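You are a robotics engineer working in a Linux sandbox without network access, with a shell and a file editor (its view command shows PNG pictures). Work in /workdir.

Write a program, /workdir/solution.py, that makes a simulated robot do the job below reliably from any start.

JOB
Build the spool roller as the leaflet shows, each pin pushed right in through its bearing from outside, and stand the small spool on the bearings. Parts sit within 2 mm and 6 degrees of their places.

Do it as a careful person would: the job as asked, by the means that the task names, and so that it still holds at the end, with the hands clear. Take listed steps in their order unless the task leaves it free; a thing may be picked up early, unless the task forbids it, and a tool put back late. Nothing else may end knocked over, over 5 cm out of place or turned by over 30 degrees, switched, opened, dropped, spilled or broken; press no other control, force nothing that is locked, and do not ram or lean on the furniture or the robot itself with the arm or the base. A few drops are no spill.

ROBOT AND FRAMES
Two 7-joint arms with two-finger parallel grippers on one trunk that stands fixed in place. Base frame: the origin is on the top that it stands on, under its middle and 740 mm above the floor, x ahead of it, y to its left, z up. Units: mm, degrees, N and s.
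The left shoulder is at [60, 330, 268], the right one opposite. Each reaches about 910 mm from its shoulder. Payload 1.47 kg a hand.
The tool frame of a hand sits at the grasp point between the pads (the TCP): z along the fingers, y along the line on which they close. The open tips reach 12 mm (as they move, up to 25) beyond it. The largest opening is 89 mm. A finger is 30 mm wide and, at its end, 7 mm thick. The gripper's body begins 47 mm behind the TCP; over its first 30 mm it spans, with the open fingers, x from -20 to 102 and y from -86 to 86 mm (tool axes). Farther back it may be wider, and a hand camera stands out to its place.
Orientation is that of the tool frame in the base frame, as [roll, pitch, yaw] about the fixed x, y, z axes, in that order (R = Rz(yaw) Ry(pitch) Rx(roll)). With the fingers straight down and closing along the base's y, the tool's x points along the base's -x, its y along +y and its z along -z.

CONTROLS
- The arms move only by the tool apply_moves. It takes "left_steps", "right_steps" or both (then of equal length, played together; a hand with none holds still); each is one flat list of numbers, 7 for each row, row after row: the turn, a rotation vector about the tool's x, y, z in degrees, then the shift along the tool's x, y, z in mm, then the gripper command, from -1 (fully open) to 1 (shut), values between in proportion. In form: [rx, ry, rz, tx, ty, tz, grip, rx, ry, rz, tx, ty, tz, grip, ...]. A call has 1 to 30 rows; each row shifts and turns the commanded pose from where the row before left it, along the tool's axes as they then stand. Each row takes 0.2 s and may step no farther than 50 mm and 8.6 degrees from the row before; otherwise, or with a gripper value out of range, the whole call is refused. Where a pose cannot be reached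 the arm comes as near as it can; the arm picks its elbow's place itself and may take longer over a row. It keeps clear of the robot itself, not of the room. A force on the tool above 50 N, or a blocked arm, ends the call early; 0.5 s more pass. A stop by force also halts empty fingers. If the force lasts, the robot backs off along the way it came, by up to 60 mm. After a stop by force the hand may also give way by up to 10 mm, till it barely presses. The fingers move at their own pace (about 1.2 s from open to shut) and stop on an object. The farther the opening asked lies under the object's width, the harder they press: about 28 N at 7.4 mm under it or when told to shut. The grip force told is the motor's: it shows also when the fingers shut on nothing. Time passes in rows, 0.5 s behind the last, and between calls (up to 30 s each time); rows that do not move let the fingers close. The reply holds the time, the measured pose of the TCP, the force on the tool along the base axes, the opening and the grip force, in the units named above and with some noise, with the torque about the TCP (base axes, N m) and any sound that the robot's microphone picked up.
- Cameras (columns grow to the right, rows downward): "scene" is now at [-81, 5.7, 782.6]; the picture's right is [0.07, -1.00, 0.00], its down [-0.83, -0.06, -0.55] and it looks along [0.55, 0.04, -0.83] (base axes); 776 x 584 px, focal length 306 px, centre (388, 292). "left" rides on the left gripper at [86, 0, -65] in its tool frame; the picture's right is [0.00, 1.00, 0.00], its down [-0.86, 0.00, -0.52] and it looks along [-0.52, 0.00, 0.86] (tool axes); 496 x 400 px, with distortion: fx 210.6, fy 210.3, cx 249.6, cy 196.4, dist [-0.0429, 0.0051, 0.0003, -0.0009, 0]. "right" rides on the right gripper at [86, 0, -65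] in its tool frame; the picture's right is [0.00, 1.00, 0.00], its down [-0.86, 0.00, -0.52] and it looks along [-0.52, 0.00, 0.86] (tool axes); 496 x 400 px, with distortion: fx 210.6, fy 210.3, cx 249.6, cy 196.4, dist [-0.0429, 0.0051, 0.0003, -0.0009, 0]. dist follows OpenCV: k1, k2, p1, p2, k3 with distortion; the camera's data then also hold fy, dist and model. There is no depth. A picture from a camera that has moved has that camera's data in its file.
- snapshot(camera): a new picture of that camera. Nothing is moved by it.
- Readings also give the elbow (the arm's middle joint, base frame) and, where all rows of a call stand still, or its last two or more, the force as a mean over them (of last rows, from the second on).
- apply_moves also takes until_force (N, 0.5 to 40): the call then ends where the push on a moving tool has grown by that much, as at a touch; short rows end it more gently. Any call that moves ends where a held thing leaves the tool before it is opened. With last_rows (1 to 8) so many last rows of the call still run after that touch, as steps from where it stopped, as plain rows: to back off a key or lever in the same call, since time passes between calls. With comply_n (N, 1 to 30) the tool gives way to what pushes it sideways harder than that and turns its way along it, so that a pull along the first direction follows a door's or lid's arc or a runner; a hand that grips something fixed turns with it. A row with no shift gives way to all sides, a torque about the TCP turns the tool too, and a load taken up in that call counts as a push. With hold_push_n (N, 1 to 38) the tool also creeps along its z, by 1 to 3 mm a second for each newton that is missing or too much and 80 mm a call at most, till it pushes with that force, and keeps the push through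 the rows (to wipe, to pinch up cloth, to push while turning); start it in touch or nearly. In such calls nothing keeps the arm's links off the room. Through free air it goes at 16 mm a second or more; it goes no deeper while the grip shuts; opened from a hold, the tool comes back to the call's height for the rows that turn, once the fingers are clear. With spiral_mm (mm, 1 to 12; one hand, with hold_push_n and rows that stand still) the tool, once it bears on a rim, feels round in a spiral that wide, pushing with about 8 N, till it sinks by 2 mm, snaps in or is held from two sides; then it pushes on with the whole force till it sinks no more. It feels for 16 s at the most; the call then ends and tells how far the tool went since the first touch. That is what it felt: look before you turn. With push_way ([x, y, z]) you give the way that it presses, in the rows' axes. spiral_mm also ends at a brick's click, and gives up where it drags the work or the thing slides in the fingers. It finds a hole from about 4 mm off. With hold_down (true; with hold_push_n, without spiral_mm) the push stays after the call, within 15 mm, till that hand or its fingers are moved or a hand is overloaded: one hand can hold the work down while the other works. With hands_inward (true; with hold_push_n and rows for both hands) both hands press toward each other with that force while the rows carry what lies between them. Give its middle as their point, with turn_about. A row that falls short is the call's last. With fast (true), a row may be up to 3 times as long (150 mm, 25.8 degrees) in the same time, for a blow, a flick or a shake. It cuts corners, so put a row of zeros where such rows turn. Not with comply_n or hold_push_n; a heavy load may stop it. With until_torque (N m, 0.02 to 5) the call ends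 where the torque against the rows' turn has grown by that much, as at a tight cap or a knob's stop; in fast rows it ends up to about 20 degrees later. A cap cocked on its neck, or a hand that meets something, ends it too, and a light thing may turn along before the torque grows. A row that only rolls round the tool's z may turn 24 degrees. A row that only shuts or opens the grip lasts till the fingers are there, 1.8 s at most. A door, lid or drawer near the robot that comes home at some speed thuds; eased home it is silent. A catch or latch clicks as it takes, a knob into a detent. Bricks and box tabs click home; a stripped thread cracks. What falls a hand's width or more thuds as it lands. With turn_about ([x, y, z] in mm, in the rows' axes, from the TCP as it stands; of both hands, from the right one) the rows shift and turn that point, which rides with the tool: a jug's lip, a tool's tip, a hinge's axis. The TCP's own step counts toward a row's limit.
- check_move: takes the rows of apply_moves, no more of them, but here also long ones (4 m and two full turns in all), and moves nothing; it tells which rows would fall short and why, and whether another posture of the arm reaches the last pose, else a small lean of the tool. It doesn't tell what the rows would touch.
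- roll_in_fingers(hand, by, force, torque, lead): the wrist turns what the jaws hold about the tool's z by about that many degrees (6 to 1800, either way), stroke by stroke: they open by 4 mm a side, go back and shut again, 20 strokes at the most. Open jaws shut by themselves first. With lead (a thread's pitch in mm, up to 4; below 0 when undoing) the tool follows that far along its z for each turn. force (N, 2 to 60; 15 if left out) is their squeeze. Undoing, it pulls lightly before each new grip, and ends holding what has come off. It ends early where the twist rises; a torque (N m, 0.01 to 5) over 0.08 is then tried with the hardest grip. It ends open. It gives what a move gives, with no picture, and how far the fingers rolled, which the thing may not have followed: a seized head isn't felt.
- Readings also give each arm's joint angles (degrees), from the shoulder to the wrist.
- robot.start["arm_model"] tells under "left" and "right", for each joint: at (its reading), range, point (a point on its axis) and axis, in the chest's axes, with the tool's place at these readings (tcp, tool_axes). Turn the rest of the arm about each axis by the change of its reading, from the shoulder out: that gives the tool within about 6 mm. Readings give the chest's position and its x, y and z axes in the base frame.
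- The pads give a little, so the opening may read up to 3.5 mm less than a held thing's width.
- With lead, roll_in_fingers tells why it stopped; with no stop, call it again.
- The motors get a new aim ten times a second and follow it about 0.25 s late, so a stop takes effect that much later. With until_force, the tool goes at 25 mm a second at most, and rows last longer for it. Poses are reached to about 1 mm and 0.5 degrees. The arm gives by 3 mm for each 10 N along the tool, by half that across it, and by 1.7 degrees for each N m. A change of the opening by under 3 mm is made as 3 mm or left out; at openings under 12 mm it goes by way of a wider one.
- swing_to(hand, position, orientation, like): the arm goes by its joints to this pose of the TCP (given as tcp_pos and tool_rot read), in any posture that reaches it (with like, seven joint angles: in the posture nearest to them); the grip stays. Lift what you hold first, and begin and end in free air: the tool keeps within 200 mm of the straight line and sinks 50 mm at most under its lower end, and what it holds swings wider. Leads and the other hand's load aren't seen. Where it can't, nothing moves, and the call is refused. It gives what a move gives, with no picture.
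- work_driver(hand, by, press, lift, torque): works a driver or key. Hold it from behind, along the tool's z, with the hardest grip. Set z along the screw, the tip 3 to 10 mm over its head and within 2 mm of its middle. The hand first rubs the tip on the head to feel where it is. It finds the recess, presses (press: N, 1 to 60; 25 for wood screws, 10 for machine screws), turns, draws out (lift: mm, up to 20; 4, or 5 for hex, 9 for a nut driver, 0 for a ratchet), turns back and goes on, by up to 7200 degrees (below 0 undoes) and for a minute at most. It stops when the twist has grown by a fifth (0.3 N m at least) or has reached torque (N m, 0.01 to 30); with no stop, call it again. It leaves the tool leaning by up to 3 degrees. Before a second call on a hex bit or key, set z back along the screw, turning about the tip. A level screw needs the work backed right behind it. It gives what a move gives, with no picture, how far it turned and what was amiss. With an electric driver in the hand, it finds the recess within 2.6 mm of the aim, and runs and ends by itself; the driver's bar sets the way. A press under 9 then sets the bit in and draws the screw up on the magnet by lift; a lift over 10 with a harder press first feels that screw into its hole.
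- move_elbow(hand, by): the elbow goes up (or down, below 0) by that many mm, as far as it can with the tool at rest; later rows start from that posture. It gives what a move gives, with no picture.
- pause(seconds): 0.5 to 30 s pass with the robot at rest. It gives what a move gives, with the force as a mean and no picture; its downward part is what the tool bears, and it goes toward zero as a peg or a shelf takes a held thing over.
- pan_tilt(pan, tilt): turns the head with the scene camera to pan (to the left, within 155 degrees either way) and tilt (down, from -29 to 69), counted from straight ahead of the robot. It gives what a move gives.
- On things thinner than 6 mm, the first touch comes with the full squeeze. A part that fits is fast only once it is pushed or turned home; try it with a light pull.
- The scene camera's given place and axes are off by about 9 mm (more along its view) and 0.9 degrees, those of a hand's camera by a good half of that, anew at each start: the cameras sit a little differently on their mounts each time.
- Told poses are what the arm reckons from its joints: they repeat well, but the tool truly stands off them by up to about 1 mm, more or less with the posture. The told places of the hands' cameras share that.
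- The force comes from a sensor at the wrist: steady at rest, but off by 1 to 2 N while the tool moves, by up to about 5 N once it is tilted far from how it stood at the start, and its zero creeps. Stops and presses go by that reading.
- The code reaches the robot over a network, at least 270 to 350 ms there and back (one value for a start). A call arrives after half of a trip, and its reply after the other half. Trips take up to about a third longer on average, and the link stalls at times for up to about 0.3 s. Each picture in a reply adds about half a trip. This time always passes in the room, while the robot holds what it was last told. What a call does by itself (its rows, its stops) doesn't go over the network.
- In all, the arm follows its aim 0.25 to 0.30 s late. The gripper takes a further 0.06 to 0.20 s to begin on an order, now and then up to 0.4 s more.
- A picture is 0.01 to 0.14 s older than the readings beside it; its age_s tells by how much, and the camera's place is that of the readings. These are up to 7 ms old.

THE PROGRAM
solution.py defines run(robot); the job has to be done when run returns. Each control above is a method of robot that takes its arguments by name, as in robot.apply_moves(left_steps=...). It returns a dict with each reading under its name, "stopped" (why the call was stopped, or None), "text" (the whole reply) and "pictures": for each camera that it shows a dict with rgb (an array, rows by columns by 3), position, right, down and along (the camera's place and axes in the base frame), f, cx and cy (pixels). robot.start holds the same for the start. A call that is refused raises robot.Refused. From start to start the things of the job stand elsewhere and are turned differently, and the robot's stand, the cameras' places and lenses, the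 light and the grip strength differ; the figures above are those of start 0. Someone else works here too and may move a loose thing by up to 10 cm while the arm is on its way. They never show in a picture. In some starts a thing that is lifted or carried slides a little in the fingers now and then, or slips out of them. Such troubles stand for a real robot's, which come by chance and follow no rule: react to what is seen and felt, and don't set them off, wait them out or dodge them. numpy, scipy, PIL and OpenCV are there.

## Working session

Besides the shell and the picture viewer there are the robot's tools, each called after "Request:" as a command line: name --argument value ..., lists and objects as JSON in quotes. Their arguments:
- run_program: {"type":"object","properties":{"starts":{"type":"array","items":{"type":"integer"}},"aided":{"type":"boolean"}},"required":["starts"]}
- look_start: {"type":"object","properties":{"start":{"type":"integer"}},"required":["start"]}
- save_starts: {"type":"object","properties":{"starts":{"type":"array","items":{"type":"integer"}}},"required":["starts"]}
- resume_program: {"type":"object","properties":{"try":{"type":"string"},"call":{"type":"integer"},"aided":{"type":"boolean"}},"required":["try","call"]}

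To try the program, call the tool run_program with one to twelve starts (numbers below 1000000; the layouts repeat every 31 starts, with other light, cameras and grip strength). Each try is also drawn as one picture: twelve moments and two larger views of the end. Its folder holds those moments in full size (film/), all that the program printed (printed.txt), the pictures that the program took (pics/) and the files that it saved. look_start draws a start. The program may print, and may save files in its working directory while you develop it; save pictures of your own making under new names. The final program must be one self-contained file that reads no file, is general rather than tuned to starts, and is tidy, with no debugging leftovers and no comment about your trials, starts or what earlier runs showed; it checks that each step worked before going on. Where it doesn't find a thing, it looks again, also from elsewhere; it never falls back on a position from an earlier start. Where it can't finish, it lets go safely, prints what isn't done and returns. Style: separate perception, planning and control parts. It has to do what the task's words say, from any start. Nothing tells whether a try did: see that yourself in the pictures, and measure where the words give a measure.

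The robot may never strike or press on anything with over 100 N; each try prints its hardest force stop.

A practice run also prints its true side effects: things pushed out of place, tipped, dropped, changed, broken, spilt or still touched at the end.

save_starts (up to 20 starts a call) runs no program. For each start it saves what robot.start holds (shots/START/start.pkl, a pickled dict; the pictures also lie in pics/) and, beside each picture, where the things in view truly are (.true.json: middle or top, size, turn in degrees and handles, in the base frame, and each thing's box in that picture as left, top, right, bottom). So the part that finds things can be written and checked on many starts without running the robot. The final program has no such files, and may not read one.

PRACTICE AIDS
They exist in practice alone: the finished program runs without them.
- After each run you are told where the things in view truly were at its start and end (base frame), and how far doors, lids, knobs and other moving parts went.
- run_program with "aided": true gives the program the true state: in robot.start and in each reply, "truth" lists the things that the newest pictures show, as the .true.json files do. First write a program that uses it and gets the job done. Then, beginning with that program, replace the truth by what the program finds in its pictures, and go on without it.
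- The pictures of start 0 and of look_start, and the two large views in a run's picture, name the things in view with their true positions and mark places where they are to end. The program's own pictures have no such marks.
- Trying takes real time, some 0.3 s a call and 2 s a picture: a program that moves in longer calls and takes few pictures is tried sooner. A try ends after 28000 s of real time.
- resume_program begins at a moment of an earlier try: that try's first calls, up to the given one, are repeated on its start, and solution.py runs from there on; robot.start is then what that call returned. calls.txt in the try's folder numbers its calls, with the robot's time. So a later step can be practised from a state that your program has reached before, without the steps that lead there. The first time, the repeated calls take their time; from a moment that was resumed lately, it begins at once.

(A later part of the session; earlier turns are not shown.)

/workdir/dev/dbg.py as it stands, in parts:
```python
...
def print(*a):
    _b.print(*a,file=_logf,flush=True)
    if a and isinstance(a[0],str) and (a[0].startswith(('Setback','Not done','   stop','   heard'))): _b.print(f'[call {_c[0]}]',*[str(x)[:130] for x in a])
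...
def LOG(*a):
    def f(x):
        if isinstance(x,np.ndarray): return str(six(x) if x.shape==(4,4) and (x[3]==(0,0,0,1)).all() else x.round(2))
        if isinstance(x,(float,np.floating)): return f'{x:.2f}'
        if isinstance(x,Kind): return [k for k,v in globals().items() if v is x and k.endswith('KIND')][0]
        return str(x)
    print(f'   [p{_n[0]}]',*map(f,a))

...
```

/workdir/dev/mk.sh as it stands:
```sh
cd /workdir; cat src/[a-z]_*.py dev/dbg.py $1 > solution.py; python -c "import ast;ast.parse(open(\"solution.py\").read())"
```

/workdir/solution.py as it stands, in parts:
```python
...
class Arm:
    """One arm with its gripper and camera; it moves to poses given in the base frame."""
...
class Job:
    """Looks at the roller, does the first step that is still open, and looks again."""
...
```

Request:
run_program --starts '[193,194,195,196,197,198,199,200,201,202,203,204]'

```text
start 193: the program ran to its end; ended at 763 s after 428 calls; force stops 0; side effects: none; picture: runs/052_start193/film.png
truly, at the start (base frame, mm): roller base middle [466.0, 51.0, 22.0], turned 88.0 degrees; skate bearing middle [396.0, -304.0, 21.0], turned 88.0 degrees; axle pin middle [491.0, -306.0, 11.0], turned 88.0 degrees; skate bearing middle [397.0, -248.0, 21.0], turned 88.0 degrees; axle pin middle [492.0, -250.0, 11.0], turned 88.0 degrees; skate bearing middle [399.0, -192.0, 21.0], turned 88.0 degrees; axle pin middle [484.0, -194.0, 11.0], turned 88.0 degrees; skate bearing middle [401.0, -136.0, 21.0], turned 88.0 degrees; axle pin middle [486.0, -138.0, 11.0], turned 88.0 degrees; small spool middle [491.0, 305.0, 76.0], turned 100.0 degrees; leaflet middle [209.0, 51.0, 133.0], turned 89.0 degrees; roller parts tray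 middle [448.0, -221.0, 9.0], turned 88.0 degrees; small spool tray middle [491.0, 305.0, 8.0], turned 100.0 degrees
truly, at the end (base frame, mm): roller base middle [469.0, 15.0, 22.0], turned 32.0 degrees; skate bearing middle [493.0, 54.0, 26.0], turned 32.0 degrees; axle pin middle [451.0, -31.0, 26.0], turned -148.0 degrees; skate bearing middle [514.0, 19.0, 26.0], turned 32.0 degrees; axle pin middle [519.0, 13.0, 26.0], turned -148.0 degrees; skate bearing middle [424.0, 12.0, 26.0], turned 32.0 degrees; axle pin middle [420.0, 19.0, 26.0], turned -148.0 degrees; skate bearing middle [447.0, -24.0, 26.0], turned 32.0 degrees; axle pin middle [489.0, 61.0, 26.0], turned -148.0 degrees; small spool middle [470.0, 15.0, 96.0], turned 32.0 degrees; small spool tray middle [488.0, 306.0, 8.0], turned 100.0 degrees; roller parts tray middle [449.0, -221.0, 9.0], turned 88.0 degrees
Setback: the right hand did not get there: stopped in row 5 (right hand): the held thing left the tool; the commanded pose is now the measured one.

start 194: the program ran to its end; ended at 900 s after 490 calls; force stops 1, the hardest at 50 N; side effects: none; picture: runs/052_start194/film.png
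truly, at the start (base frame, mm): roller base middle [472.0, 69.0, 22.0], turned 111.0 degrees; skate bearing middle [391.0, -278.0, 21.0], turned 85.0 degrees; axle pin middle [486.0, -286.0, 11.0], turned 85.0 degrees; skate bearing middle [396.0, -222.0, 21.0], turned 85.0 degrees; axle pin middle [490.0, -230.0, 11.0], turned 85.0 degrees; skate bearing middle [400.0, -166.0, 21.0], turned 85.0 degrees; axle pin middle [485.0, -173.0, 11.0], turned 85.0 degrees; skate bearing middle [405.0, -110.0, 21.0], turned 85.0 degrees; axle pin middle [490.0, -117.0, 11.0], turned 85.0 degrees; small spool middle [503.0, 298.0, 76.0], turned 61.0 degrees; small spool tray middle [503.0, 298.0, 8.0], turned 61.0 degrees; roller parts tray middle [448.0, -198.0, 9.0], turned 85.0 degrees; leaflet middle [196.0, 25.0, 133.0], turned 91.0 degrees
truly, at the end (base frame, mm): roller base middle [387.0, 51.0, 22.0], turned -165.0 degrees; axle pin middle [356.0, 14.0, 26.0], turned -165.0 degrees; skate bearing middle [431.0, 42.0, 25.0], turned -165.0 degrees; axle pin middle [433.0, 34.0, 26.0], turned -165.0 degrees; axle pin middle [341.0, 69.0, 26.0], turned -165.0 degrees; skate bearing middle [354.0, 21.0, 26.0], turned 15.0 degrees; axle pin middle [419.0, 89.0, 26.0], turned -165.0 degrees; small spool middle [387.0, 51.0, 96.0], turned 15.0 degrees; small spool tray middle [505.0, 300.0, 8.0], turned 61.0 degrees; roller parts tray middle [448.0, -198.0, 9.0], turned 85.0 degrees
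Setback: the left arm finds no way to where it is needed.
Setback: the left arm finds no way to where it is needed.
Setback: the left arm finds no way to where it is needed.
Setback: the left arm finds no way to where it is needed.
Setback: the left arm finds no way to where it is needed.
Setback: the left arm finds no way to where it is needed.

start 195: the program ran to its end; ended at 787 s after 421 calls; force stops 0; side effects: none; picture: runs/052_start195/film.png
truly, at the start (base frame, mm): roller base middle [411.0, 70.0, 22.0], turned 68.0 degrees; skate bearing middle [144.0, -151.0, 21.0], turned 38.0 degrees; axle pin middle [203.0, -226.0, 11.0], turned 38.0 degrees; skate bearing middle [188.0, -117.0, 21.0], turned 38.0 degrees; axle pin middle [247.0, -192.0, 11.0], turned 38.0 degrees; skate bearing middle [232.0, -82.0, 21.0], turned 38.0 degrees; axle pin middle [284.0, -149.0, 11.0], turned 38.0 degrees; skate bearing middle [276.0, -48.0, 21.0], turned 38.0 degrees; axle pin middle [329.0, -115.0, 11.0], turned 38.0 degrees; small spool middle [661.0, 231.0, 76.0], turned 35.0 degrees; leaflet middle [274.0, 238.0, 133.0], turned 78.0 degrees; small spool tray middle [661.0, 231.0, 8.0], turned 35.0 degrees; roller parts tray middle [241.0, -139.0, 9.0], turned 38.0 degrees
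truly, at the end (base frame, mm): roller base middle [439.0, 19.0, 22.0], turned 3.0 degrees; skate bearing middle [478.0, 42.0, 26.0], turned -177.0 degrees; axle pin middle [397.0, 46.0, 26.0], turned 3.0 degrees; skate bearing middle [480.0, 0.0, 26.0], turned -177.0 degrees; axle pin middle [477.0, 49.0, 26.0], turned 3.0 degrees; skate bearing middle [398.0, 38.0, 26.0], turned 3.0 degrees; axle pin middle [401.0, -12.0, 26.0], turned 3.0 degrees; skate bearing middle [400.0, -4.0, 25.0], turned 3.0 degrees; axle pin middle [480.0, -7.0, 26.0], turned 3.0 degrees; small spool middle [439.0, 18.0, 96.0], turned 3.0 degrees; leaflet middle [274.0, 238.0, 133.0], turned 78.0 degrees; small spool tray middle [660.0, 232.0, 8.0], turned 35.0 degrees
Setback: the pin is not where it was.

start 196: the program ran to its end; ended at 768 s after 435 calls; force stops 0; side effects: none; picture: runs/052_start196/film.png
truly, at the start (base frame, mm): roller base middle [454.0, 76.0, 22.0], turned 75.0 degrees; skate bearing middle [156.0, -134.0, 21.0], turned 50.0 degrees; axle pin middle [228.0, -196.0, 11.0], turned 50.0 degrees; skate bearing middle [192.0, -92.0, 21.0], turned 50.0 degrees; axle pin middle [265.0, -153.0, 11.0], turned 50.0 degrees; skate bearing middle [229.0, -49.0, 21.0], turned 50.0 degrees; axle pin middle [293.0, -104.0, 11.0], turned 50.0 degrees; skate bearing middle [265.0, -6.0, 21.0], turned 50.0 degrees; axle pin middle [330.0, -62.0, 11.0], turned 50.0 degrees; small spool middle [607.0, 245.0, 76.0], turned 31.0 degrees; leaflet middle [254.0, 271.0, 133.0], turned 48.0 degrees; roller parts tray middle [249.0, -103.0, 9.0], turned 50.0 degrees; small spool tray middle [607.0, 245.0, 8.0], turned 31.0 degrees
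truly, at the end (base frame, mm): roller base middle [519.0, -30.0, 22.0], turned -1.0 degrees; skate bearing middle [560.0, -10.0, 26.0], turned 179.0 degrees; axle pin middle [480.0, 0.0, 26.0], turned -1.0 degrees; skate bearing middle [559.0, -51.0, 25.0], turned 178.0 degrees; axle pin middle [479.0, -58.0, 26.0], turned 179.0 degrees; skate bearing middle [480.0, -8.0, 26.0], turned -1.0 degrees; axle pin middle [559.0, -59.0, 26.0], turned -1.0 degrees; skate bearing middle [479.0, -50.0, 25.0], turned -1.0 degrees; axle pin middle [560.0, -3.0, 26.0], turned 179.0 degrees; small spool middle [519.0, -30.0, 96.0], turned -1.0 degrees; small spool tray middle [606.0, 246.0, 8.0], turned 31.0 degrees; leaflet middle [254.0, 271.0, 133.0], turned 48.0 degrees
Setback: the base met something.

start 197: the program ran to its end; ended at 144 s after 75 calls; force stops 0; side effects: none; picture: runs/052_start197/film.png
truly, at the start (base frame, mm): skate bearing middle [139.0, -165.0, 21.0], turned 45.0 degrees; axle pin middle [206.0, -233.0, 11.0], turned 45.0 degrees; skate bearing middle [178.0, -126.0, 21.0], turned 45.0 degrees; axle pin middle [245.0, -193.0, 11.0], turned 45.0 degrees; skate bearing middle [218.0, -86.0, 21.0], turned 45.0 degrees; axle pin middle [278.0, -146.0, 11.0], turned 45.0 degrees; skate bearing middle [257.0, -47.0, 21.0], turned 45.0 degrees; axle pin middle [318.0, -107.0, 11.0], turned 45.0 degrees; small spool middle [617.0, 252.0, 76.0], turned 67.0 degrees; leaflet middle [507.0, -38.0, 76.0], turned 136.0 degrees; roller parts tray middle [233.0, -141.0, 9.0], turned 45.0 degrees; small spool tray middle [617.0, 252.0, 8.0], turned 67.0 degrees
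truly, at the end (base frame, mm): skate bearing middle [139.0, -165.0, 21.0], turned 45.0 degrees; axle pin middle [206.0, -233.0, 11.0], turned 45.0 degrees; skate bearing middle [178.0, -126.0, 21.0], turned 45.0 degrees; axle pin middle [245.0, -193.0, 11.0], turned 45.0 degrees; skate bearing middle [218.0, -86.0, 21.0], turned 45.0 degrees; axle pin middle [278.0, -146.0, 11.0], turned 45.0 degrees; skate bearing middle [257.0, -47.0, 21.0], turned 45.0 degrees; axle pin middle [318.0, -107.0, 11.0], turned 45.0 degrees; small spool middle [617.0, 252.0, 76.0], turned 67.0 degrees; small spool tray middle [617.0, 252.0, 8.0], turned 67.0 degrees
Setback: no camera shows the base.
Setback: no camera shows the base.
Not done: the base could not be found. 4 bearings, 4 pins and the spool are not in place.

start 198: the program ran to its end; ended at 923 s after 496 calls; force stops 2, the hardest at 52 N; side effects: none; picture: runs/052_start198/film.png
truly, at the start (base frame, mm): roller base middle [434.0, 93.0, 22.0], turned 81.0 degrees; skate bearing middle [143.0, -138.0, 21.0], turned 43.0 degrees; axle pin middle [208.0, -207.0, 11.0], turned 43.0 degrees; skate bearing middle [184.0, -100.0, 21.0], turned 43.0 degrees; axle pin middle [248.0, -169.0, 11.0], turned 43.0 degrees; skate bearing middle [225.0, -61.0, 21.0], turned 43.0 degrees; axle pin middle [283.0, -124.0, 11.0], turned 43.0 degrees; skate bearing middle [265.0, -23.0, 21.0], turned 43.0 degrees; axle pin middle [323.0, -85.0, 11.0], turned 43.0 degrees; small spool middle [640.0, 264.0, 76.0], turned 28.0 degrees; leaflet middle [236.0, 255.0, 133.0], turned 51.0 degrees; roller parts tray middle [238.0, -117.0, 9.0], turned 43.0 degrees; small spool tray middle [640.0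, 264.0, 8.0], turned 28.0 degrees
truly, at the end (base frame, mm): roller base middle [437.0, 73.0, 22.0], turned 3.0 degrees; skate bearing middle [476.0, 95.0, 26.0], turned -177.0 degrees; axle pin middle [396.0, 100.0, 26.0], turned 3.0 degrees; skate bearing middle [478.0, 54.0, 26.0], turned -177.0 degrees; axle pin middle [399.0, 43.0, 26.0], turned -177.0 degrees; skate bearing middle [398.0, 50.0, 26.0], turned -177.0 degrees; axle pin middle [479.0, 46.0, 26.0], turned 3.0 degrees; skate bearing middle [396.0, 92.0, 26.0], turned 3.0 degrees; axle pin middle [476.0, 103.0, 26.0], turned -177.0 degrees; small spool middle [437.0, 72.0, 96.0], turned 3.0 degrees; small spool tray middle [640.0, 264.0, 8.0], turned 28.0 degrees; leaflet middle [236.0, 255.0, 133.0], turned 51.0 degrees
Setback: the left hand did not get there: stopped in row 6 (left hand): the held thing left the tool; the commanded pose is now the measured one.

start 199: the program ran to its end; ended at 779 s after 409 calls; force stops 0; side effects: none; picture: runs/052_start199/film.png
truly, at the start (base frame, mm): roller base middle [518.0, -43.0, 22.0], turned 69.0 degrees; skate bearing middle [404.0, -386.0, 21.0], turned 77.0 degrees; axle pin middle [496.0, -407.0, 11.0], turned 77.0 degrees; skate bearing middle [416.0, -331.0, 21.0], turned 77.0 degrees; axle pin middle [509.0, -352.0, 11.0], turned 77.0 degrees; skate bearing middle [428.0, -277.0, 21.0], turned 77.0 degrees; axle pin middle [511.0, -295.0, 11.0], turned 77.0 degrees; skate bearing middle [440.0, -222.0, 21.0], turned 77.0 degrees; axle pin middle [523.0, -241.0, 11.0], turned 77.0 degrees; small spool middle [451.0, 266.0, 76.0], turned 119.0 degrees; roller parts tray middle [471.0, -315.0,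 9.0], turned 77.0 degrees; leaflet middle [202.0, -45.0, 133.0], turned 94.0 degrees; small spool tray middle [451.0, 266.0, 8.0], turned 119.0 degrees
truly, at the end (base frame, mm): roller base middle [520.0, -51.0, 22.0], turned -178.0 degrees; skate bearing middle [481.0, -73.0, 25.0], turned 3.0 degrees; axle pin middle [560.0, -21.0, 26.0], turned 2.0 degrees; axle pin middle [479.0, -24.0, 26.0], turned 2.0 degrees; skate bearing middle [561.0, -70.0, 25.0], turned -178.0 degrees; axle pin middle [481.0, -81.0, 26.0], turned 2.0 degrees; skate bearing middle [560.0, -29.0, 25.0], turned -178.0 degrees; axle pin middle [561.0, -78.0, 26.0], turned 2.0 degrees; small spool middle [520.0, -51.0, 96.0], turned 2.0 degrees; roller parts tray middle [470.0, -315.0, 9.0], turned 77.0 degrees; small spool tray middle [450.0, 267.0, 8.0], turned 119.0 degrees; leaflet middle [202.0, -45.0, 133.0], turned 94.0 degrees

start 200: the program ran to its end; ended at 2430 s after 1302 calls; force stops 0; side effects: sr base on the floor; sr bearing1 on the floor; sr pin1 on the floor; sr pin2 on the floor; sr bearing3 on the floor; picture: runs/052_start200/film.png
truly, at the start (base frame, mm): roller base middle [475.0, 36.0, 22.0], turned 49.0 degrees; skate bearing middle [142.0, -144.0, 21.0], turned 44.0 degrees; axle pin middle [207.0, -212.0, 11.0], turned 44.0 degrees; skate bearing middle [182.0, -105.0, 21.0], turned 44.0 degrees; axle pin middle [248.0, -174.0, 11.0], turned 44.0 degrees; skate bearing middle [222.0, -66.0, 21.0], turned 44.0 degrees; axle pin middle [281.0, -128.0, 11.0], turned 44.0 degrees; skate bearing middle [263.0, -28.0, 21.0], turned 44.0 degrees; axle pin middle [322.0, -89.0, 11.0], turned 44.0 degrees; small spool middle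 [631.0, 261.0, 76.0], turned 70.0 degrees; leaflet middle [219.0, 239.0, 133.0], turned 54.0 degrees; small spool tray middle [631.0, 261.0, 8.0], turned 70.0 degrees; roller parts tray middle [237.0, -122.0, 9.0], turned 44.0 degrees
truly, at the end (base frame, mm): roller base middle [731.0, 12.0, -718.0], turned -61.0 degrees; skate bearing middle [134.0, -74.0, 11.0], turned 55.0 degrees; axle pin middle [207.0, -213.0, 11.0], turned 44.0 degrees; skate bearing middle [732.0, -34.0, -714.0], turned -66.0 degrees; axle pin middle [686.0, 32.0, -714.0], turned 120.0 degrees; skate bearing middle [451.0, 81.0, 4.0], turned -102.0 degrees; axle pin middle [725.0, -38.0, -714.0], turned 119.0 degrees; skate bearing middle [693.0, 36.0, -714.0], turned -61.0 degrees; axle pin middle [322.0, -89.0, 11.0], turned 44.0 degrees; small spool middle [631.0, 261.0, 76.0], turned 70.0 degrees; small spool tray middle [631.0, 261.0, 8.0], turned 70.0 degrees; leaflet middle [219.0, 239.0, 133.0], turned 54.0 degrees
truly, parts that move: label printer lid turns from 0 (shut) to 92 (open) degrees: -0 at the start, -0 to -0 on the way, -0 at the end
Setback: the left hand did not get there: out of reach.
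Setback: the left hand did not get there: out of reach.
Setback: the left hand did not get there: out of reach.
Setback: the left hand did not get there: out of reach.
Setback: the left hand did not get there: out of reach.
Setback: the left hand did not get there: out of reach.
Setback: the base is not where it was.
Setback: no camera shows the base.
Setback: the left hand did not get there: out of reach.
Setback: the left hand did not get there: out of reach.
Setback: the left hand did not get there: out of reach.
Setback: the left hand did not get there: out of reach.
Setback: the left hand did not get there: out of reach.
Setback: the left hand did not get there: out of reach.
Setback: the left hand did not get there: out of reach.
Setback: the left hand did not get there: out of reach.
Setback: the left hand did not get there: out of reach.
Setback: the left hand did not get there: out of reach.
Setback: the left hand did not get there: out of reach.
Setback: the left hand did not get there: out of reach.
Setback: the left hand did not get there: out of reach.
Not done: too much went wrong. 0 bearings, 4 pins and the spool are not in place.
Setback: the left hand did not get there: out of reach.
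Setback: the left hand did not get there: stopped in row 6 (left hand): the held thing left the tool; the commanded pose is now the measured one.

start 201: the program ran to its end; ended at 693 s after 391 calls; force stops 0; side effects: none; picture: runs/052_start201/film.png
truly, at the start (base frame, mm): roller base middle [479.0, 38.0, 22.0], turned 82.0 degrees; skate bearing middle [398.0, -299.0, 21.0], turned 94.0 degrees; axle pin middle [493.0, -293.0, 11.0], turned 94.0 degrees; skate bearing middle [395.0, -243.0, 21.0], turned 94.0 degrees; axle pin middle [489.0, -237.0, 11.0], turned 94.0 degrees; skate bearing middle [391.0, -187.0, 21.0], turned 94.0 degrees; axle pin middle [476.0, -182.0, 11.0], turned 94.0 degrees; skate bearing middle [388.0, -131.0, 21.0], turned 94.0 degrees; axle pin middle [473.0, -126.0, 11.0], turned 94.0 degrees; small spool middle [447.0, 357.0, 76.0], turned 86.0 degrees; leaflet middle [191.0, 28.0, 133.0], turned 90.0 degrees; roller parts tray middle [443.0, -212.0, 9.0], turned 94.0 degrees; small spool tray middle [447.0, 357.0, 8.0], turned 86.0 degrees
truly, at the end (base frame, mm): roller base middle [480.0, 46.0, 22.0], turned 0.0 degrees; axle pin middle [440.0, 17.0, 26.0], turned 180.0 degrees; skate bearing middle [520.0, 25.0, 25.0], turned -180.0 degrees; axle pin middle [520.0, 17.0, 26.0], turned 180.0 degrees; skate bearing middle [440.0, 25.0, 26.0], turned 0.0 degrees; small spool middle [480.0, 46.0, 96.0], turned 0.0 degrees; small spool tray middle [447.0, 355.0, 8.0], turned 86.0 degrees; roller parts tray middle [430.0, -214.0, 9.0], turned 91.0 degrees

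start 202: the program ran to its end; ended at 780 s after 426 calls; force stops 0; side effects: none; picture: runs/052_start202/film.png
truly, at the start (base frame, mm): roller base middle [505.0, -25.0, 22.0], turned 59.0 degrees; skate bearing middle [386.0, -406.0, 21.0], turned 89.0 degrees; axle pin middle [481.0, -407.0, 11.0], turned 89.0 degrees; skate bearing middle [387.0, -350.0, 21.0], turned 89.0 degrees; axle pin middle [482.0, -351.0, 11.0], turned 89.0 degrees; skate bearing middle [387.0, -294.0, 21.0], turned 89.0 degrees; axle pin middle [472.0, -295.0, 11.0], turned 89.0 degrees; skate bearing middle [388.0, -238.0, 21.0], turned 89.0 degrees; axle pin middle [473.0, -239.0, 11.0], turned 89.0 degrees; small spool middle [459.0, 216.0, 76.0], turned 71.0 degrees; roller parts tray middle [437.0, -322.0, 9.0], turned 89.0 degrees; leaflet middle [180.0, -14.0, 133.0], turned 97.0 degrees; small spool tray middle [459.0, 216.0, 8.0], turned 71.0 degrees
truly, at the end (base frame, mm): roller base middle [531.0, -99.0, 22.0], turned -177.0 degrees; skate bearing middle [492.0, -121.0, 26.0], turned 3.0 degrees; axle pin middle [570.0, -69.0, 26.0], turned 3.0 degrees; skate bearing middle [490.0, -80.0, 25.0], turned 2.0 degrees; axle pin middle [490.0, -72.0, 26.0], turned 3.0 degrees; skate bearing middle [572.0, -117.0, 25.0], turned -178.0 degrees; axle pin middle [492.0, -129.0, 26.0], turned 3.0 degrees; skate bearing middle [570.0, -76.0, 25.0], turned -177.0 degrees; axle pin middle [572.0, -125.0, 26.0], turned 3.0 degrees; small spool middle [531.0, -99.0, 96.0], turned 2.0 degrees; roller parts tray middle [437.0, -322.0, 9.0], turned 89.0 degrees; small spool tray middle [458.0, 216.0, 8.0], turned 71.0 degrees

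start 203: the program ran to its end; ended at 912 s after 490 calls; force stops 0; side effects: none; picture: runs/052_start203/film.png
truly, at the start (base frame, mm): roller base middle [506.0, -22.0, 22.0], turned 93.0 degrees; skate bearing middle [422.0, -386.0, 21.0], turned 98.0 degrees; axle pin middle [516.0, -373.0, 11.0], turned 98.0 degrees; skate bearing middle [414.0, -330.0, 21.0], turned 98.0 degrees; axle pin middle [508.0, -317.0, 11.0], turned 98.0 degrees; skate bearing middle [406.0, -275.0, 21.0], turned 98.0 degrees; axle pin middle [491.0, -263.0, 11.0], turned 98.0 degrees; skate bearing middle [399.0, -219.0, 21.0], turned 98.0 degrees; axle pin middle [483.0, -208.0, 11.0], turned 98.0 degrees; small spool middle [492.0, 235.0, 76.0], turned 103.0 degrees; roller parts tray middle [460.0, -296.0, 9.0], turned 98.0 degrees; leaflet middle [204.0, -13.0, 133.0], turned 90.0 degrees; small spool tray middle [492.0, 235.0, 8.0], turned 103.0 degrees
truly, at the end (base frame, mm): roller base middle [451.0, -35.0, 22.0], turned -149.0 degrees; skate bearing middle [427.0, -73.0, 25.0], turned -149.0 degrees; axle pin middle [471.0, 10.0, 26.0], turned 31.0 degrees; skate bearing middle [406.0, -38.0, 25.0], turned -149.0 degrees; axle pin middle [402.0, -31.0, 26.0], turned 31.0 degrees; skate bearing middle [496.0, -32.0, 26.0], turned -149.0 degrees; axle pin middle [431.0, -80.0, 26.0], turned 31.0 degrees; skate bearing middle [475.0, 3.0, 25.0], turned -149.0 degrees; axle pin middle [500.0, -39.0, 26.0], turned 31.0 degrees; small spool middle [451.0, -35.0, 96.0], turned 31.0 degrees; roller parts tray middle [460.0, -296.0, 9.0], turned 98.0 degrees; small spool tray middle [492.0, 235.0, 8.0], turned 103.0 degrees
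Setback: the pin is not where it was.

start 204: the program ran to its end; ended at 764 s after 429 calls; force stops 0; side effects: none; picture: runs/052_start204/film.png
truly, at the start (base frame, mm): roller base middle [490.0, 68.0, 22.0], turned 78.0 degrees; skate bearing middle [397.0, -284.0, 21.0], turned 86.0 degrees; axle pin middle [492.0, -291.0, 11.0], turned 86.0 degrees; skate bearing middle [401.0, -229.0, 21.0], turned 86.0 degrees; axle pin middle [495.0, -235.0, 11.0], turned 86.0 degrees; skate bearing middle [404.0, -173.0, 21.0], turned 86.0 degrees; axle pin middle [489.0, -178.0, 11.0], turned 86.0 degrees; skate bearing middle [408.0, -117.0, 21.0], turned 86.0 degrees; axle pin middle [493.0, -122.0, 11.0], turned 86.0 degrees; small spool middle [487.0, 324.0, 76.0], turned 65.0 degrees; roller parts tray middle [452.0, -204.0, 9.0], turned 86.0 degrees; leaflet middle [183.0, 38.0, 133.0], turned 96.0 degrees; small spool tray middle [487.0, 324.0, 8.0], turned 65.0 degrees
truly, at the end (base frame, mm): roller base middle [497.0, 78.0, 22.0], turned 152.0 degrees; skate bearing middle [542.0, 78.0, 26.0], turned 153.0 degrees; axle pin middle [448.0, 72.0, 26.0], turned 152.0 degrees; skate bearing middle [523.0, 41.0, 26.0], turned 152.0 degrees; axle pin middle [519.0, 34.0, 26.0], turned 152.0 degrees; skate bearing middle [471.0, 116.0, 26.0], turned -28.0 degrees; axle pin middle [475.0, 122.0, 26.0], turned 152.0 degrees; skate bearing middle [452.0, 79.0, 26.0], turned -28.0 degrees; axle pin middle [545.0, 84.0, 26.0], turned 152.0 degrees; small spool middle [497.0, 78.0, 96.0], turned -27.0 degrees; small spool tray middle [487.0, 323.0, 8.0], turned 65.0 degrees; roller parts tray middle [452.0, -205.0, 9.0], turned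 86.0 degrees
```

View /workdir/runs/052_start200/film.png

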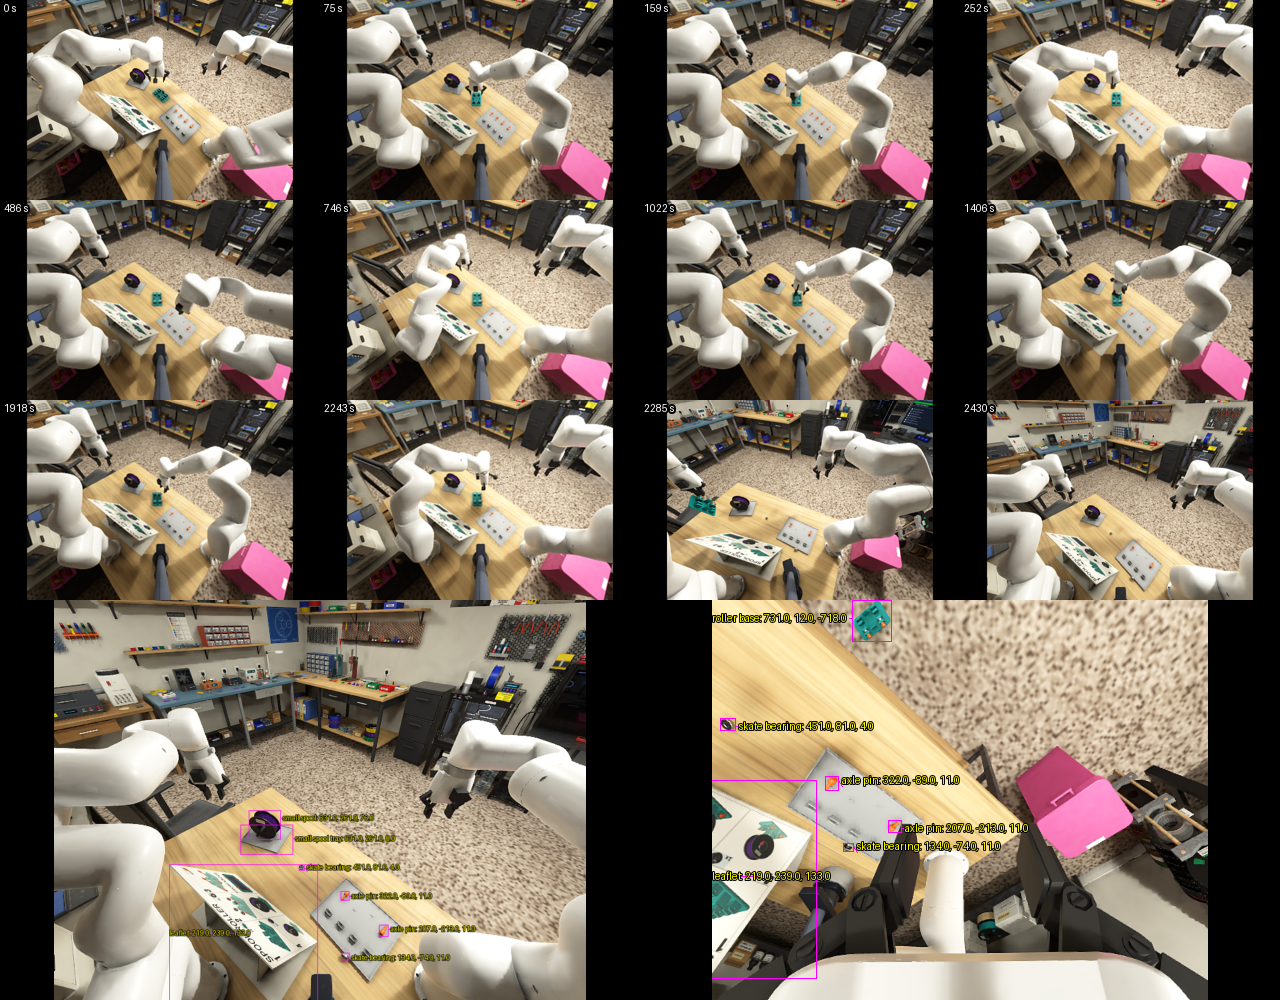

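```bash
cd /workdir && ls runs/052_start200 runs/052_start200/pics | head -40 | tr '\n' ' '; ls runs/052_start200/pics | wc -l; head -c 1500 runs/052_start200/calls.txt; echo; grep -n -i "stop\|short\|reach" runs/052_start200/calls.txt | cut -c1-200 | head -30
```

```text
runs/052_start200: calls.txt film film.png pics printed.txt solution.py  runs/052_start200/pics: 000_left.json 000_left.png 000_right.json 000_right.png 000_scene.json 000_scene.png 007_scene.json 007_scene.png 011_left.json 011_left.png 015_left.json 015_left.png 020_right.json 020_right.png 024_right.json 024_right.png 028_right.json 028_right.png 034_right.json 034_right.png 051_right.json 051_right.png 055_right.json 055_right.png 063_right.json 063_right.png 073_right.json 073_right.png 077_right.json 077_right.png 088_right.json 530
1 7.2 s swing_to
2 11.6 s swing_to
3 13.0 s pan_tilt
4 14.2 s pause
5 14.6 s snapshot
6 23.8 s swing_to
7 25.1 s pause
8 25.4 s snapshot
9 28.1 s swing_to
10 29.4 s pause
11 29.7 s snapshot
12 34.1 s swing_to
13 38.5 s swing_to
14 39.8 s pause
15 40.1 s snapshot
16 42.6 s swing_to
17 43.9 s pause
18 44.2 s snapshot
19 48.7 s swing_to
20 50.0 s pause
21 50.2 s snapshot
22 53.9 s swing_to
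23 55.1 s apply_moves
24 56.6 s apply_moves
25 57.9 s pause
26 58.2 s snapshot
27 59.8 s apply_moves
28 63.1 s apply_moves
29 65.3 s apply_moves
30 66.3 s apply_moves
31 67.4 s apply_moves
32 69.0 s apply_moves
33 70.7 s apply_moves
34 71.8 s apply_moves
35 73.4 s apply_moves
36 74.7 s apply_moves
37 76.5 s apply_moves
38 77.8 s swing_to
39 79.1 s pause
40 79.4 s snapshot
41 82.7 s swing_to
42 84.0 s pause
43 84.3 s snapshot
44 88.0 s swing_to
45 89.3 s apply_moves
46 91.3 s apply_moves
47 93.3 s apply_moves
48 94.6 s pause
49 94.8 s snapshot
50 96.9 s apply_moves
51 98.6 s apply_moves
52 100.4 s apply_moves
53 102.3 s apply_moves
54 104.8 s swing_to
55 106.0 s apply_moves
56 107.3 s pause
57 107.6 s snapshot
58 110.8 s apply_moves
59 112.1 s pause
60 112.4 s snapshot
61 114.4 s apply_moves
62 115.7 s apply_moves
63 118.2 s apply_moves
64 119.3 s apply_moves
65 120.5 s apply_moves
66 121.8 s apply_moves
67 123.6 s swing_to
68 124.9 s pause
69 125.2 s snapshot
70 128.4 s swing_to
71 129.7 s pause
72 130.0 s snapshot
73 133.6 s swing_to
74 134.9 s apply_moves
75 136.1 s apply_moves
76 138.1 s ap
```

```bash
cd /workdir && cp solution.py bak/solution_052.py && cp -r src bak/src_052 && cat > dev/lim.py <<'E'

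_allow=Job.allow
def _al(self,most,reason):
    return _allow(self,3 if reason=='too much went wrong' else most,reason)
Job.allow=_al
_mv=Arm.move
def _move(self,goal,*a,**k):
    j0,a0=self.joints,self.aim
    try: return _mv(self,goal,*a,**k)
    except Setback as e:
        LOG('FAILED MOVE',self.side,'from',a0,j0,'to',goal,'got',self.pose,self.joints,a,k); print('      ',self.link.reply['text'][:700]); raise
Arm.move=_move
E
sh dev/mk.sh dev/lim.py
```

```text
(no output)
```

Request:
run_program --starts '[200,194]' --aided true

```text
start 200: the program ran to its end; ended at 1182 s after 643 calls; force stops 0; side effects: none; picture: runs/053_start200/film.png
truly, at the start (base frame, mm): roller base middle [475.0, 36.0, 22.0], turned 49.0 degrees; skate bearing middle [142.0, -144.0, 21.0], turned 44.0 degrees; axle pin middle [207.0, -212.0, 11.0], turned 44.0 degrees; skate bearing middle [182.0, -105.0, 21.0], turned 44.0 degrees; axle pin middle [248.0, -174.0, 11.0], turned 44.0 degrees; skate bearing middle [222.0, -66.0, 21.0], turned 44.0 degrees; axle pin middle [281.0, -128.0, 11.0], turned 44.0 degrees; skate bearing middle [263.0, -28.0, 21.0], turned 44.0 degrees; axle pin middle [322.0, -89.0, 11.0], turned 44.0 degrees; small spool middle [631.0, 261.0, 76.0], turned 70.0 degrees; leaflet middle [219.0, 239.0, 133.0], turned 54.0 degrees; small spool tray middle [631.0, 261.0, 8.0], turned 70.0 degrees; roller parts tray middle [237.0, -122.0, 9.0], turned 44.0 degrees
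truly, at the end (base frame, mm): roller base middle [475.0, 29.0, 22.0], turned 1.0 degrees; skate bearing middle [515.0, 51.0, 25.0], turned -179.0 degrees; axle pin middle [207.0, -212.0, 11.0], turned 44.0 degrees; skate bearing middle [516.0, 10.0, 25.0], turned -179.0 degrees; axle pin middle [436.0, 1.0, 26.0], turned -179.0 degrees; skate bearing middle [435.0, 50.0, 25.0], turned 1.0 degrees; axle pin middle [281.0, -127.0, 11.0], turned 44.0 degrees; skate bearing middle [435.0, 8.0, 26.0], turned 1.0 degrees; axle pin middle [321.0, -88.0, 11.0], turned 44.0 degrees; small spool middle [631.0, 261.0, 76.0], turned 70.0 degrees; small spool tray middle [631.0, 261.0, 8.0], turned 70.0 degrees; leaflet middle [219.0, 239.0, 133.0], turned 54.0 degrees; roller parts tray middle [236.0, -121.0, 9.0], turned 44.0 degrees
truly, parts that move: label printer lid turns from 0 (shut) to 92 (open) degrees: -0 at the start, -0 to -0 on the way, -0 at the end
[call 52]    stop 52 stopped in row 5 (right hand): the held thing left the tool; the commanded pose is now the measured one
[call 52] Setback: the right hand did not get there: stopped in row 5 (right hand): the held thing left the tool; the commanded pose is now 
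[call 401] Setback: the left arm did not swing through: out of reach.
[call 403]    stop 403 stopped (left hand): the held thing left the tool; the commanded pose is now the measured one
[call 403] Setback: the left arm did not swing through: stopped (left hand): the held thing left the tool; the commanded pose is now the meas
[call 638] Setback: the left arm did not swing through: out of reach.
[call 638] Not done: too much went wrong. 0 bearings, 4 pins and the spool are not in place.
[call 640]    stop 640 stopped (left hand): the held thing left the tool; the commanded pose is now the measured one
[call 640] Setback: the left arm did not swing through: stopped (left hand): the held thing left the tool; the commanded pose is now the meas

start 194: the program ran to its end; ended at 733 s after 400 calls; force stops 0; side effects: none; picture: runs/053_start194/film.png
truly, at the start (base frame, mm): roller base middle [472.0, 69.0, 22.0], turned 111.0 degrees; skate bearing middle [391.0, -278.0, 21.0], turned 85.0 degrees; axle pin middle [486.0, -286.0, 11.0], turned 85.0 degrees; skate bearing middle [396.0, -222.0, 21.0], turned 85.0 degrees; axle pin middle [490.0, -230.0, 11.0], turned 85.0 degrees; skate bearing middle [400.0, -166.0, 21.0], turned 85.0 degrees; axle pin middle [485.0, -173.0, 11.0], turned 85.0 degrees; skate bearing middle [405.0, -110.0, 21.0], turned 85.0 degrees; axle pin middle [490.0, -117.0, 11.0], turned 85.0 degrees; small spool middle [503.0, 298.0, 76.0], turned 61.0 degrees; small spool tray middle [503.0, 298.0, 8.0], turned 61.0 degrees; roller parts tray middle [448.0, -198.0, 9.0], turned 85.0 degrees; leaflet middle [196.0, 25.0, 133.0], turned 91.0 degrees
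truly, at the end (base frame, mm): roller base middle [486.0, 60.0, 22.0], turned 138.0 degrees; skate bearing middle [530.0, 49.0, 25.0], turned 139.0 degrees; axle pin middle [437.0, 65.0, 26.0], turned 138.0 degrees; skate bearing middle [502.0, 18.0, 26.0], turned 138.0 degrees; axle pin middle [497.0, 12.0, 26.0], turned 138.0 degrees; skate bearing middle [471.0, 103.0, 25.0], turned -43.0 degrees; axle pin middle [476.0, 108.0, 26.0], turned 138.0 degrees; skate bearing middle [442.0, 71.0, 26.0], turned -42.0 degrees; axle pin middle [535.0, 54.0, 26.0], turned 138.0 degrees; small spool middle [487.0, 61.0, 96.0], turned -42.0 degrees; small spool tray middle [502.0, 299.0, 8.0], turned 61.0 degrees; roller parts tray middle [448.0, -198.0, 9.0], turned 85.0 degrees
[call 383] Setback: the spool does not come down onto the bearings.
```

```bash
cd /workdir && grep -n "work pose\|^==\|Setback" runs/053_start200/log.txt | sed 's/  */ /g' | cut -c1-120 | sed -n 1,200p | awk 'NR>24' | tr '\n' '|' | cut -c1-3500; echo; grep -n -B14 -A12 "did not swing" runs/053_start200/log.txt | sed 's/  */ /g' | cut -c1-190 | head -50
```

```text
270:== inspect [] t 398.6 call 225|291:== fetch_pin [['left', 'right']] t 414.0 call 232|303:== fetch_stray [['left', 'right']] t 422.2 call 235|304:== find_stray [] t 422.2 call 235|457:Setback: the left arm did not swing through: out of reach.|458:== recover [] t 724.8 call 401|459:== inspect [] t 727.6 call 402|463:Setback: the left arm did not swing through: stopped (left hand): the held thing left the tool; the commanded pose i|464:== recover [] t 729.7 call 403|465:== inspect [] t 732.5 call 404|486:== fetch_pin [['left', 'right']] t 749.7 call 411|498:== fetch_stray [['left', 'right']] t 758.0 call 414|499:== find_stray [] t 758.0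 call 414|689:Setback: the left arm did not swing through: out of reach.|691:== recover [] t 1166.7 call 638|695:Setback: the left arm did not swing through: stopped (left hand): the held thing left the tool; the commanded pose i|696:== recover [] t 1171.8 call 640|699:== recover [] t 1178.9 call 642|

443- [p77] suspects []
444- [p77] go 0.94 0
445- [p77] route left [721.81 460.26 150. 177.27 -31.26 -0. ] [ 4.71 49.76 -28.62 61.16 22.35 74.01 -41.17] [0 0] room 2.85
446- [p78] suspects []
447- [p78] go 25.75 0
448- [p78] route left [444.79 570.46 150. 137.89 115.7 0. ] [ 40.99 9.59 -74.56 127.28 11.96 50.76 39. ] [0 0] room 30.00
449- [p79] suspects []
450- [p79] go 19.81 0
451- [p79] route left [ 330. 600. 150. 0. -180. -0.] [ 74.05 20.58 -120.67 141.19 22.59 51.89 117.3 ] [0 0] room 30.00
452- [p80] suspects [[ 0.53 248.61 716.96 13. ]
453- [ 0.31 293.06 739.39 13. ]
454- [ 0.27 331.71 755.54 13. ]]
455- [p80] go 23.98 1
456- [p80] route left [ 230.48 708.5 85. 38.96 -175.73 -0. ] [ 12.77 18.31 -78.15 138.04 27.66 41.48 118.8 ] [ 0 40] room 30.00
457:Setback: the left arm did not swing through: out of reach.
458-== recover [] t 724.8 call 401
459-== inspect [] t 727.6 call 402
460- [p80] go 24.59 0
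461- [p80] route left [540. 380. 340. 180. 0. 0.] [ 76.44 10.13 -88.96 97.52 10.21 82.42 -13.87] [0 0] room 30.00
462- stop 403 stopped (left hand): the held thing left the tool; the commanded pose is now the measured one
463:Setback: the left arm did not swing through: stopped (left hand): the held thing left the tool; the commanded pose is now the measured one.
464-== recover [] t 729.7 call 403
465-== inspect [] t 732.5 call 404
466- [p80] go 24.59 0
467- [p80] route left [540. 380. 340. 180. 0. 0.] [ 76.44 10.13 -88.96 97.52 10.21 82.42 -13.87] [0 0] room 30.00
468- [p80] go 30.00 0
469- [p80] route right [446.26 28.62 115. 179.99 1.4 0. ] [ 42.88 18.44 0.03 112.82 -0.01 48.73 42.02] [0 0] room 29.79
470- [p81] BASE_KIND 0.80 0.93 [474.84 29.38 -0.09 0.26 -0.04 0.89]
471- [p81] teal in slot (-1, -1) 0.00 1.00
472- [p81] teal in slot (-1, 1) 0.00 1.00
473- [p81] teal in slot (1, -1) 0.00 1.00
474- [p81] teal in slot (1, 1) 0.00 1.00
475- [p81] go 30.00 0
--
675- [p131] route left [577.02 469.28 150. 169.14 -61.56 -0. ] [ 14.58 19.82 -32.76 108.37 12.87 55.45 -64. ] [0 0] room 30.00
676- [p132] suspects []
677- [p132] suspects []
678- [p132] go 0.94 0
679- [p132] route left [721.81 460.26 150. 177.27 -31.26 -0. ] [ 4.71 49.76 -28.62 61.16 22.35 74.01 -41.17] [0 0] room 2.85
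680- [p133] suspects []
681- [p133] go 25.75 0
682- [p133] route left [444.79 570.46 150. 137.89 115.7 0. ] [ 40.99 9.59 -74.56 127.28 11.96 50.76 39. ] [0 0] room 30.00
683- [p134] suspects []
684- [p134] go 19.81 0
685- [p134] route left [ 330. 600. 150. 0. -180. -0.] [ 74.05 20.58 -120.67 141.19 22.59 51.89 117.3 ] [0 0] room 30.00
686- [p135] suspects [[ 0.55 249.59 718.27 13. ]]
687- [p135] go 24.04 1
688- [p135] route left [ 231.47 709.82 85. 38.96 -175.73 -0. ] [ 12.01 18.39 -77.4 137.71 27.65 41.55 118.86] [ 0 40] room 30.00
689:Setback: the left arm did not swing through: out of reach.
690-Not done: too much went wrong. 0 bearings, 4 pins and the spool are not in place.
```

```bash
cd /workdir && tail -45 runs/053_start194/log.txt | sed 's/  */ /g' | cut -c1-170; grep "work pose" runs/053_start194/log.txt
```

```text
 [p48] press 28.91 2.13 [39.5 59.9 26.7] [ 39.9 -36.5 25.5] [ 1. 24. 0.] [ 0. -29. 4.]
 [p48] press 30.16 -2.02 [39.4 58.2 26.3] [ 39.8 -34. 25.5] [ 0. 25. 0.] [ -0. -30. 4.]
 [p48] press 35.24 -2.05 [39.5 58.3 26.2] [ 39.8 -33.9 25.4] [ 0. 28. 0.] [ -1. -35. 7.]
== inspect [] t 645.6 call 360
 [p48] go 24.60 0
 [p48] route left [540. 380. 340. 180. 0. 0.] [ 76.28 10.14 -88.84 97.5 10.23 82.41 -13.89] [0 0] room 30.00
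 [p48] go 30.00 0
 [p48] route right [458.13 71.1 115. 168.03 -64.54 -0. ] [ 45.21 25.04 0.02 102.92 -0.01 52.04 87.24] [0 0] room 30.00
 [p49] BASE_KIND 0.81 0.94 [487.78 60.02 0.9 -0.07 -0.39 -41.97]
 [p49] teal in slot (-1, -1) 0.00 1.00
 [p49] teal in slot (-1, 1) 0.06 1.00
 [p49] teal in slot (1, -1) 0.00 1.00
 [p49] teal in slot (1, 1) 0.00 1.00
 [p49] standout (-1, -1) 1.71 0.54
 [p49] standout (-1, 1) 1.78 1.07
 [p49] standout (1, -1) 1.79 0.31
 [p49] standout (1, 1) 1.63 0.15
== stand_spool [] t 653.4 call 364
== fetch_spool [] t 653.4 call 364
 [p49] go 30.00 0
 [p49] route right [ 440. -380. 340. 180. 0. 0.] [ -7.45 -18.46 -0.01 117.29 -0.01 81.18 -7.48] [0 0] room 30.00
 [p49] go 27.22 0
 [p49] route left [496.75 293.32 222.5 157.12 87.83 0. ] [ 4.67 -5.47 0.1 124.01 0.01 61.46 63.19] [0 0] room 27.22
 [p50] SPOOL_KIND 0.73 0.88 [502.82 297.21 74.21 -0.08 -0.01 61.36]
 [p50] grasp [ 0.67 -0.12 -0.69 0.27 -0.07 0.06] 46.10 [ 0.3 -0.8 1.5]
 [p50] go 30.00 0
 [p50] route left [553.56 135.01 189.46 168. -64.44 0.6 ] [ 21.61 13.22 -0.12 107.04 0.1 59.35 -20.51] [40 40] room 30.00
 [p51] BASE_KIND 0.82 0.94 [485.91 60.28 -0.53 -0.01 0.02 -41.74]
 [p51] spool fit True 0.89 [ 0.4 0.03 -1.63 0.05 0. 0.07]
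 [p51] spool down [ 0.87 -0.07 -6.28 0.02 -0.39 0.06] [ 1.1 -0.6 -2.6]
Setback: the spool does not come down onto the bearings.
== recover [] t 697.7 call 383
== stand_spool [] t 700.5 call 384
 [p51] go 30.00 0
 [p51] route left [552.56 134.91 187.87 168.18 -64.12 -0.03] [ 21.64 13.43 -0.08 106.94 0.03 59.65 -20.17] [ 0 40] room 30.00
 [p52] BASE_KIND 0.82 0.94 [485.82 59.87 -0.53 -0.08 -0.04 -41.84]
 [p52] spool fit True 0.89 [-0.24 -0.09 -5.9 -0.06 -0. -0.03]
 [p52] spool down [ 0.14 -0.34 -0.67 0.16 0.14 0.36] [ 0.7 -0.6 -2.8]
 [p53] spool fit False 0.95 [ 0.13 0.64 -0.28 -0.47 0. -0.26]
 [p53] BASE_KIND 0.80 0.95 [485.53 59.89 -1. -0.3 -0.04 -41.6 ]
 [p53] spool [ 0.5 0.47 0.19 -0.27 0.08 -0.5 ]
== recover [] t 723.2 call 397
 [p53] go 25.81 0
 [p53] route left [540. 460. 340. 180. 0. 0.] [ 51.62 11.08 -73.8 93.99 10.71 83. -23.19] [0 0] room 30.00
== recover [] t 730.2 call 399
   [p7] work pose -inf 24.55 [473.06  44.68   0.     0.     0.   -45.  ]
   [p44] work pose 15.91 21.31 [512.3   52.23   0.     0.     0.   -45.  ]
```

```bash
cd /workdir && sed -n '236,312p' runs/053_start200/log.txt | sed 's/  */ /g' | cut -c1-150 | grep -v " go \|teal in\|pocket"
```

```text
 [p34] TRAY_KIND 0.99 0.91 [ 236.05 -120.12 0.02 0.12 -0.34 44.38]
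 [p34] racked pin 0.86 0.78 [-1.25 0.33 0. 0. 0. -0.87]
 [p34] racked pin 0.85 0.81 [-0.71 0.29 0. 0. 0. -0.66]
 [p34] racked pin 0.84 0.93 [ 0.45 -0.3 0. 0. 0. -0.53]
 [p34] racked pin 0.86 0.79 [-0.21 0.12 0. 0. 0. -0.34]
 [p34] route right [ 232.34 -156.57 95.9 70.55 165.6 0. ] [ 45.22 -34.43 0.01 171.27 0.01 43.15 -88.63] [ 0 40] room 30.00
 [p35] racked pin 0.64 0.96 [ 0.56 -0.43 0. 0. 0. 0.44]
 [p35] grasp [0.28 0.66 0. 0.1 0. 0.09] 14.80 [-0.2 -0.4 0.5]
== fit_pin [(-1, -1)] t 339.5 call 191
 [p35] route right [ 434.83 -47.43 95.16 -127.24 127.17 0.24] [ 37.08 10.95 -0.1 127.31 0.29 41.65 126.73] [40 40] room 30.00
 [p36] BASE_KIND 0.89 0.91 [475.47 35.43 0.4 0.16 -0.05 0.23]
 [p36] route left [435.18 97.3 93.82 115.06 115.51 -22.14] [ 47.01 3.73 -20.6 140.36 40.92 32.62 82.55] [ 0 40] room 30.00
 [p37] BASE_KIND 0.94 0.90 [476.21 36.27 -0.09 0.12 -0.2 -0.06]
 [p37] held pin 0.01 [0. 0. 0.75 0. 0.5 0. ] 0.54
 [p37] pin in 0 0 11.45 [11.04 0.68 0.44 0.1 0.12 0.24] [-0.1 -0.7 0.2]
 [p37] press 0.68 17.42 [-39.7 -64.4 26.4] [-40.7 33. 26. ] [-0. -1. 0.] [ 0. 0. -0.]
 [p37] press 1.52 11.75 [-40.4 -61.3 26.4] [-40.9 30.5 26.1] [-0. -1. 0.] [0. 2. 0.]
 [p37] press 5.76 11.05 [-40. -61. 26.1] [-40.2 30. 26. ] [-0. -5. 1.] [-2. 5. 2.]
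 [p37] press 11.85 10.29 [-39.3 -60.7 24.9] [-40. 29.6 25.9] [ -1. -10. 1.] [-4. 11. 4.]
 [p37] press 13.90 10.15 [-39.6 -60.5 24.8] [-39.9 29.6 25.9] [ -0. -13. 0.] [-2. 14. 2.]
 [p37] press 17.03 8.78 [-39.9 -59.6 25.2] [-39. 29.2 25.7] [ -0. -16. 1.] [-1. 17. 1.]
 [p37] press 22.77 8.51 [-39.8 -59.5 25. ] [-38.9 29.1 25.7] [ -1. -21. 1.] [-2. 23. 3.]
 [p37] press 27.52 8.19 [-39.7 -59.3 24.9] [-38.9 28.9 25.6] [ -0. -25. 1.] [-2. 27. 4.]
 [p37] press 29.34 6.12 [-39.5 -58.5 25.1] [-37.4 27.6 25.6] [ -1. -27. 1.] [ 1. 29. 1.]
 [p37] press 30.62 1.45 [-39.7 -55.4 26. ] [-38.8 26. 25.4] [ -1. -28. 1.] [-0. 31. 1.]
 [p37] press 32.51 -2.07 [-39.3 -54. 26.4] [-39.6 24. 25.6] [ -1. -30. 2.] [ 0. 33. 1.]
 [p37] press 36.71 -2.07 [-39.2 -54. 26.4] [-39.6 23.9 25.6] [ -2. -35. 3.] [-1. 37. 1.]
== inspect [] t 398.6 call 225
 [p37] route left [540. 380. 340. 180. 0. 0.] [ 76.44 10.13 -88.96 97.52 10.21 82.42 -13.87] [0 0] room 29.92
 [p37] route right [446.21 36.3 115. 180. -0.09 -0. ] [ 43.49 19.33 0.03 111.52 -0.01 49.14 43.57] [0 0] room 30.00
 [p38] BASE_KIND 0.81 0.94 [474.83 29.52 0.15 0.2 -0.05 0.88]
 [p38] route right [504.83 29.42 115. 0.31 180. 0. ] [ 38.95 26.19 0.01 101.12 -0. 52.67 -140.85] [0 0] room 30.00
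 [p39] BASE_KIND 0.80 0.94 [476.25 29.09 0.23 -0.02 -0.13 0.89]
== fetch_pin [['left', 'right']] t 414.0 call 232
 [p39] route right [ 243.05 -127.27 200. 165.92 -69.79 -0. ] [ 47.96 -39.16 0.01 155.36 0.01 63.79 93.58] [0 0] room 30.00
 [p40] TRAY_KIND 0.99 0.90 [ 235.87 -120.07 0.06 -0.03 -0.19 44.39]
 [p40] racked pin 0.87 0.75 [-1.17 0.5 0. 0. 0. -0.51]
 [p40] racked pin 0.87 0.78 [-0.66 0.41 0. 0. 0. -0.04]
 [p40] racked pin 0.00 0.23 [ 1.99 -1.59 0. 0. 0. -6.96]
 [p40] racked pin 0.84 0.81 [-0.34 -0.06 0. 0. 0. -0.36]
== fetch_stray [['left', 'right']] t 422.2 call 235
== find_stray [] t 422.2 call 235
 [p40] route right [405.37 -9.81 150. 180. 0. 0. ] [ 42.81 5.67 0.05 123.76 -0. 50.56 42.86] [0 0] room 30.00
 [p41] suspects [[ 0.59 433.66 -8.27 13. ]]
 [p41] route right [453.66 -8.27 85. 180. 0. 0. ] [ 39.27 18.38 0.03 118.64 -0.01 42.96 39.29] [ 0 40] room 30.00
 [p42] route right [423.66 9.05 85. 90. 155.88 0. ] [ 43. 16.59 0.02 121.3 -0. 42.1 -76.98] [40 40] room 30.00
```

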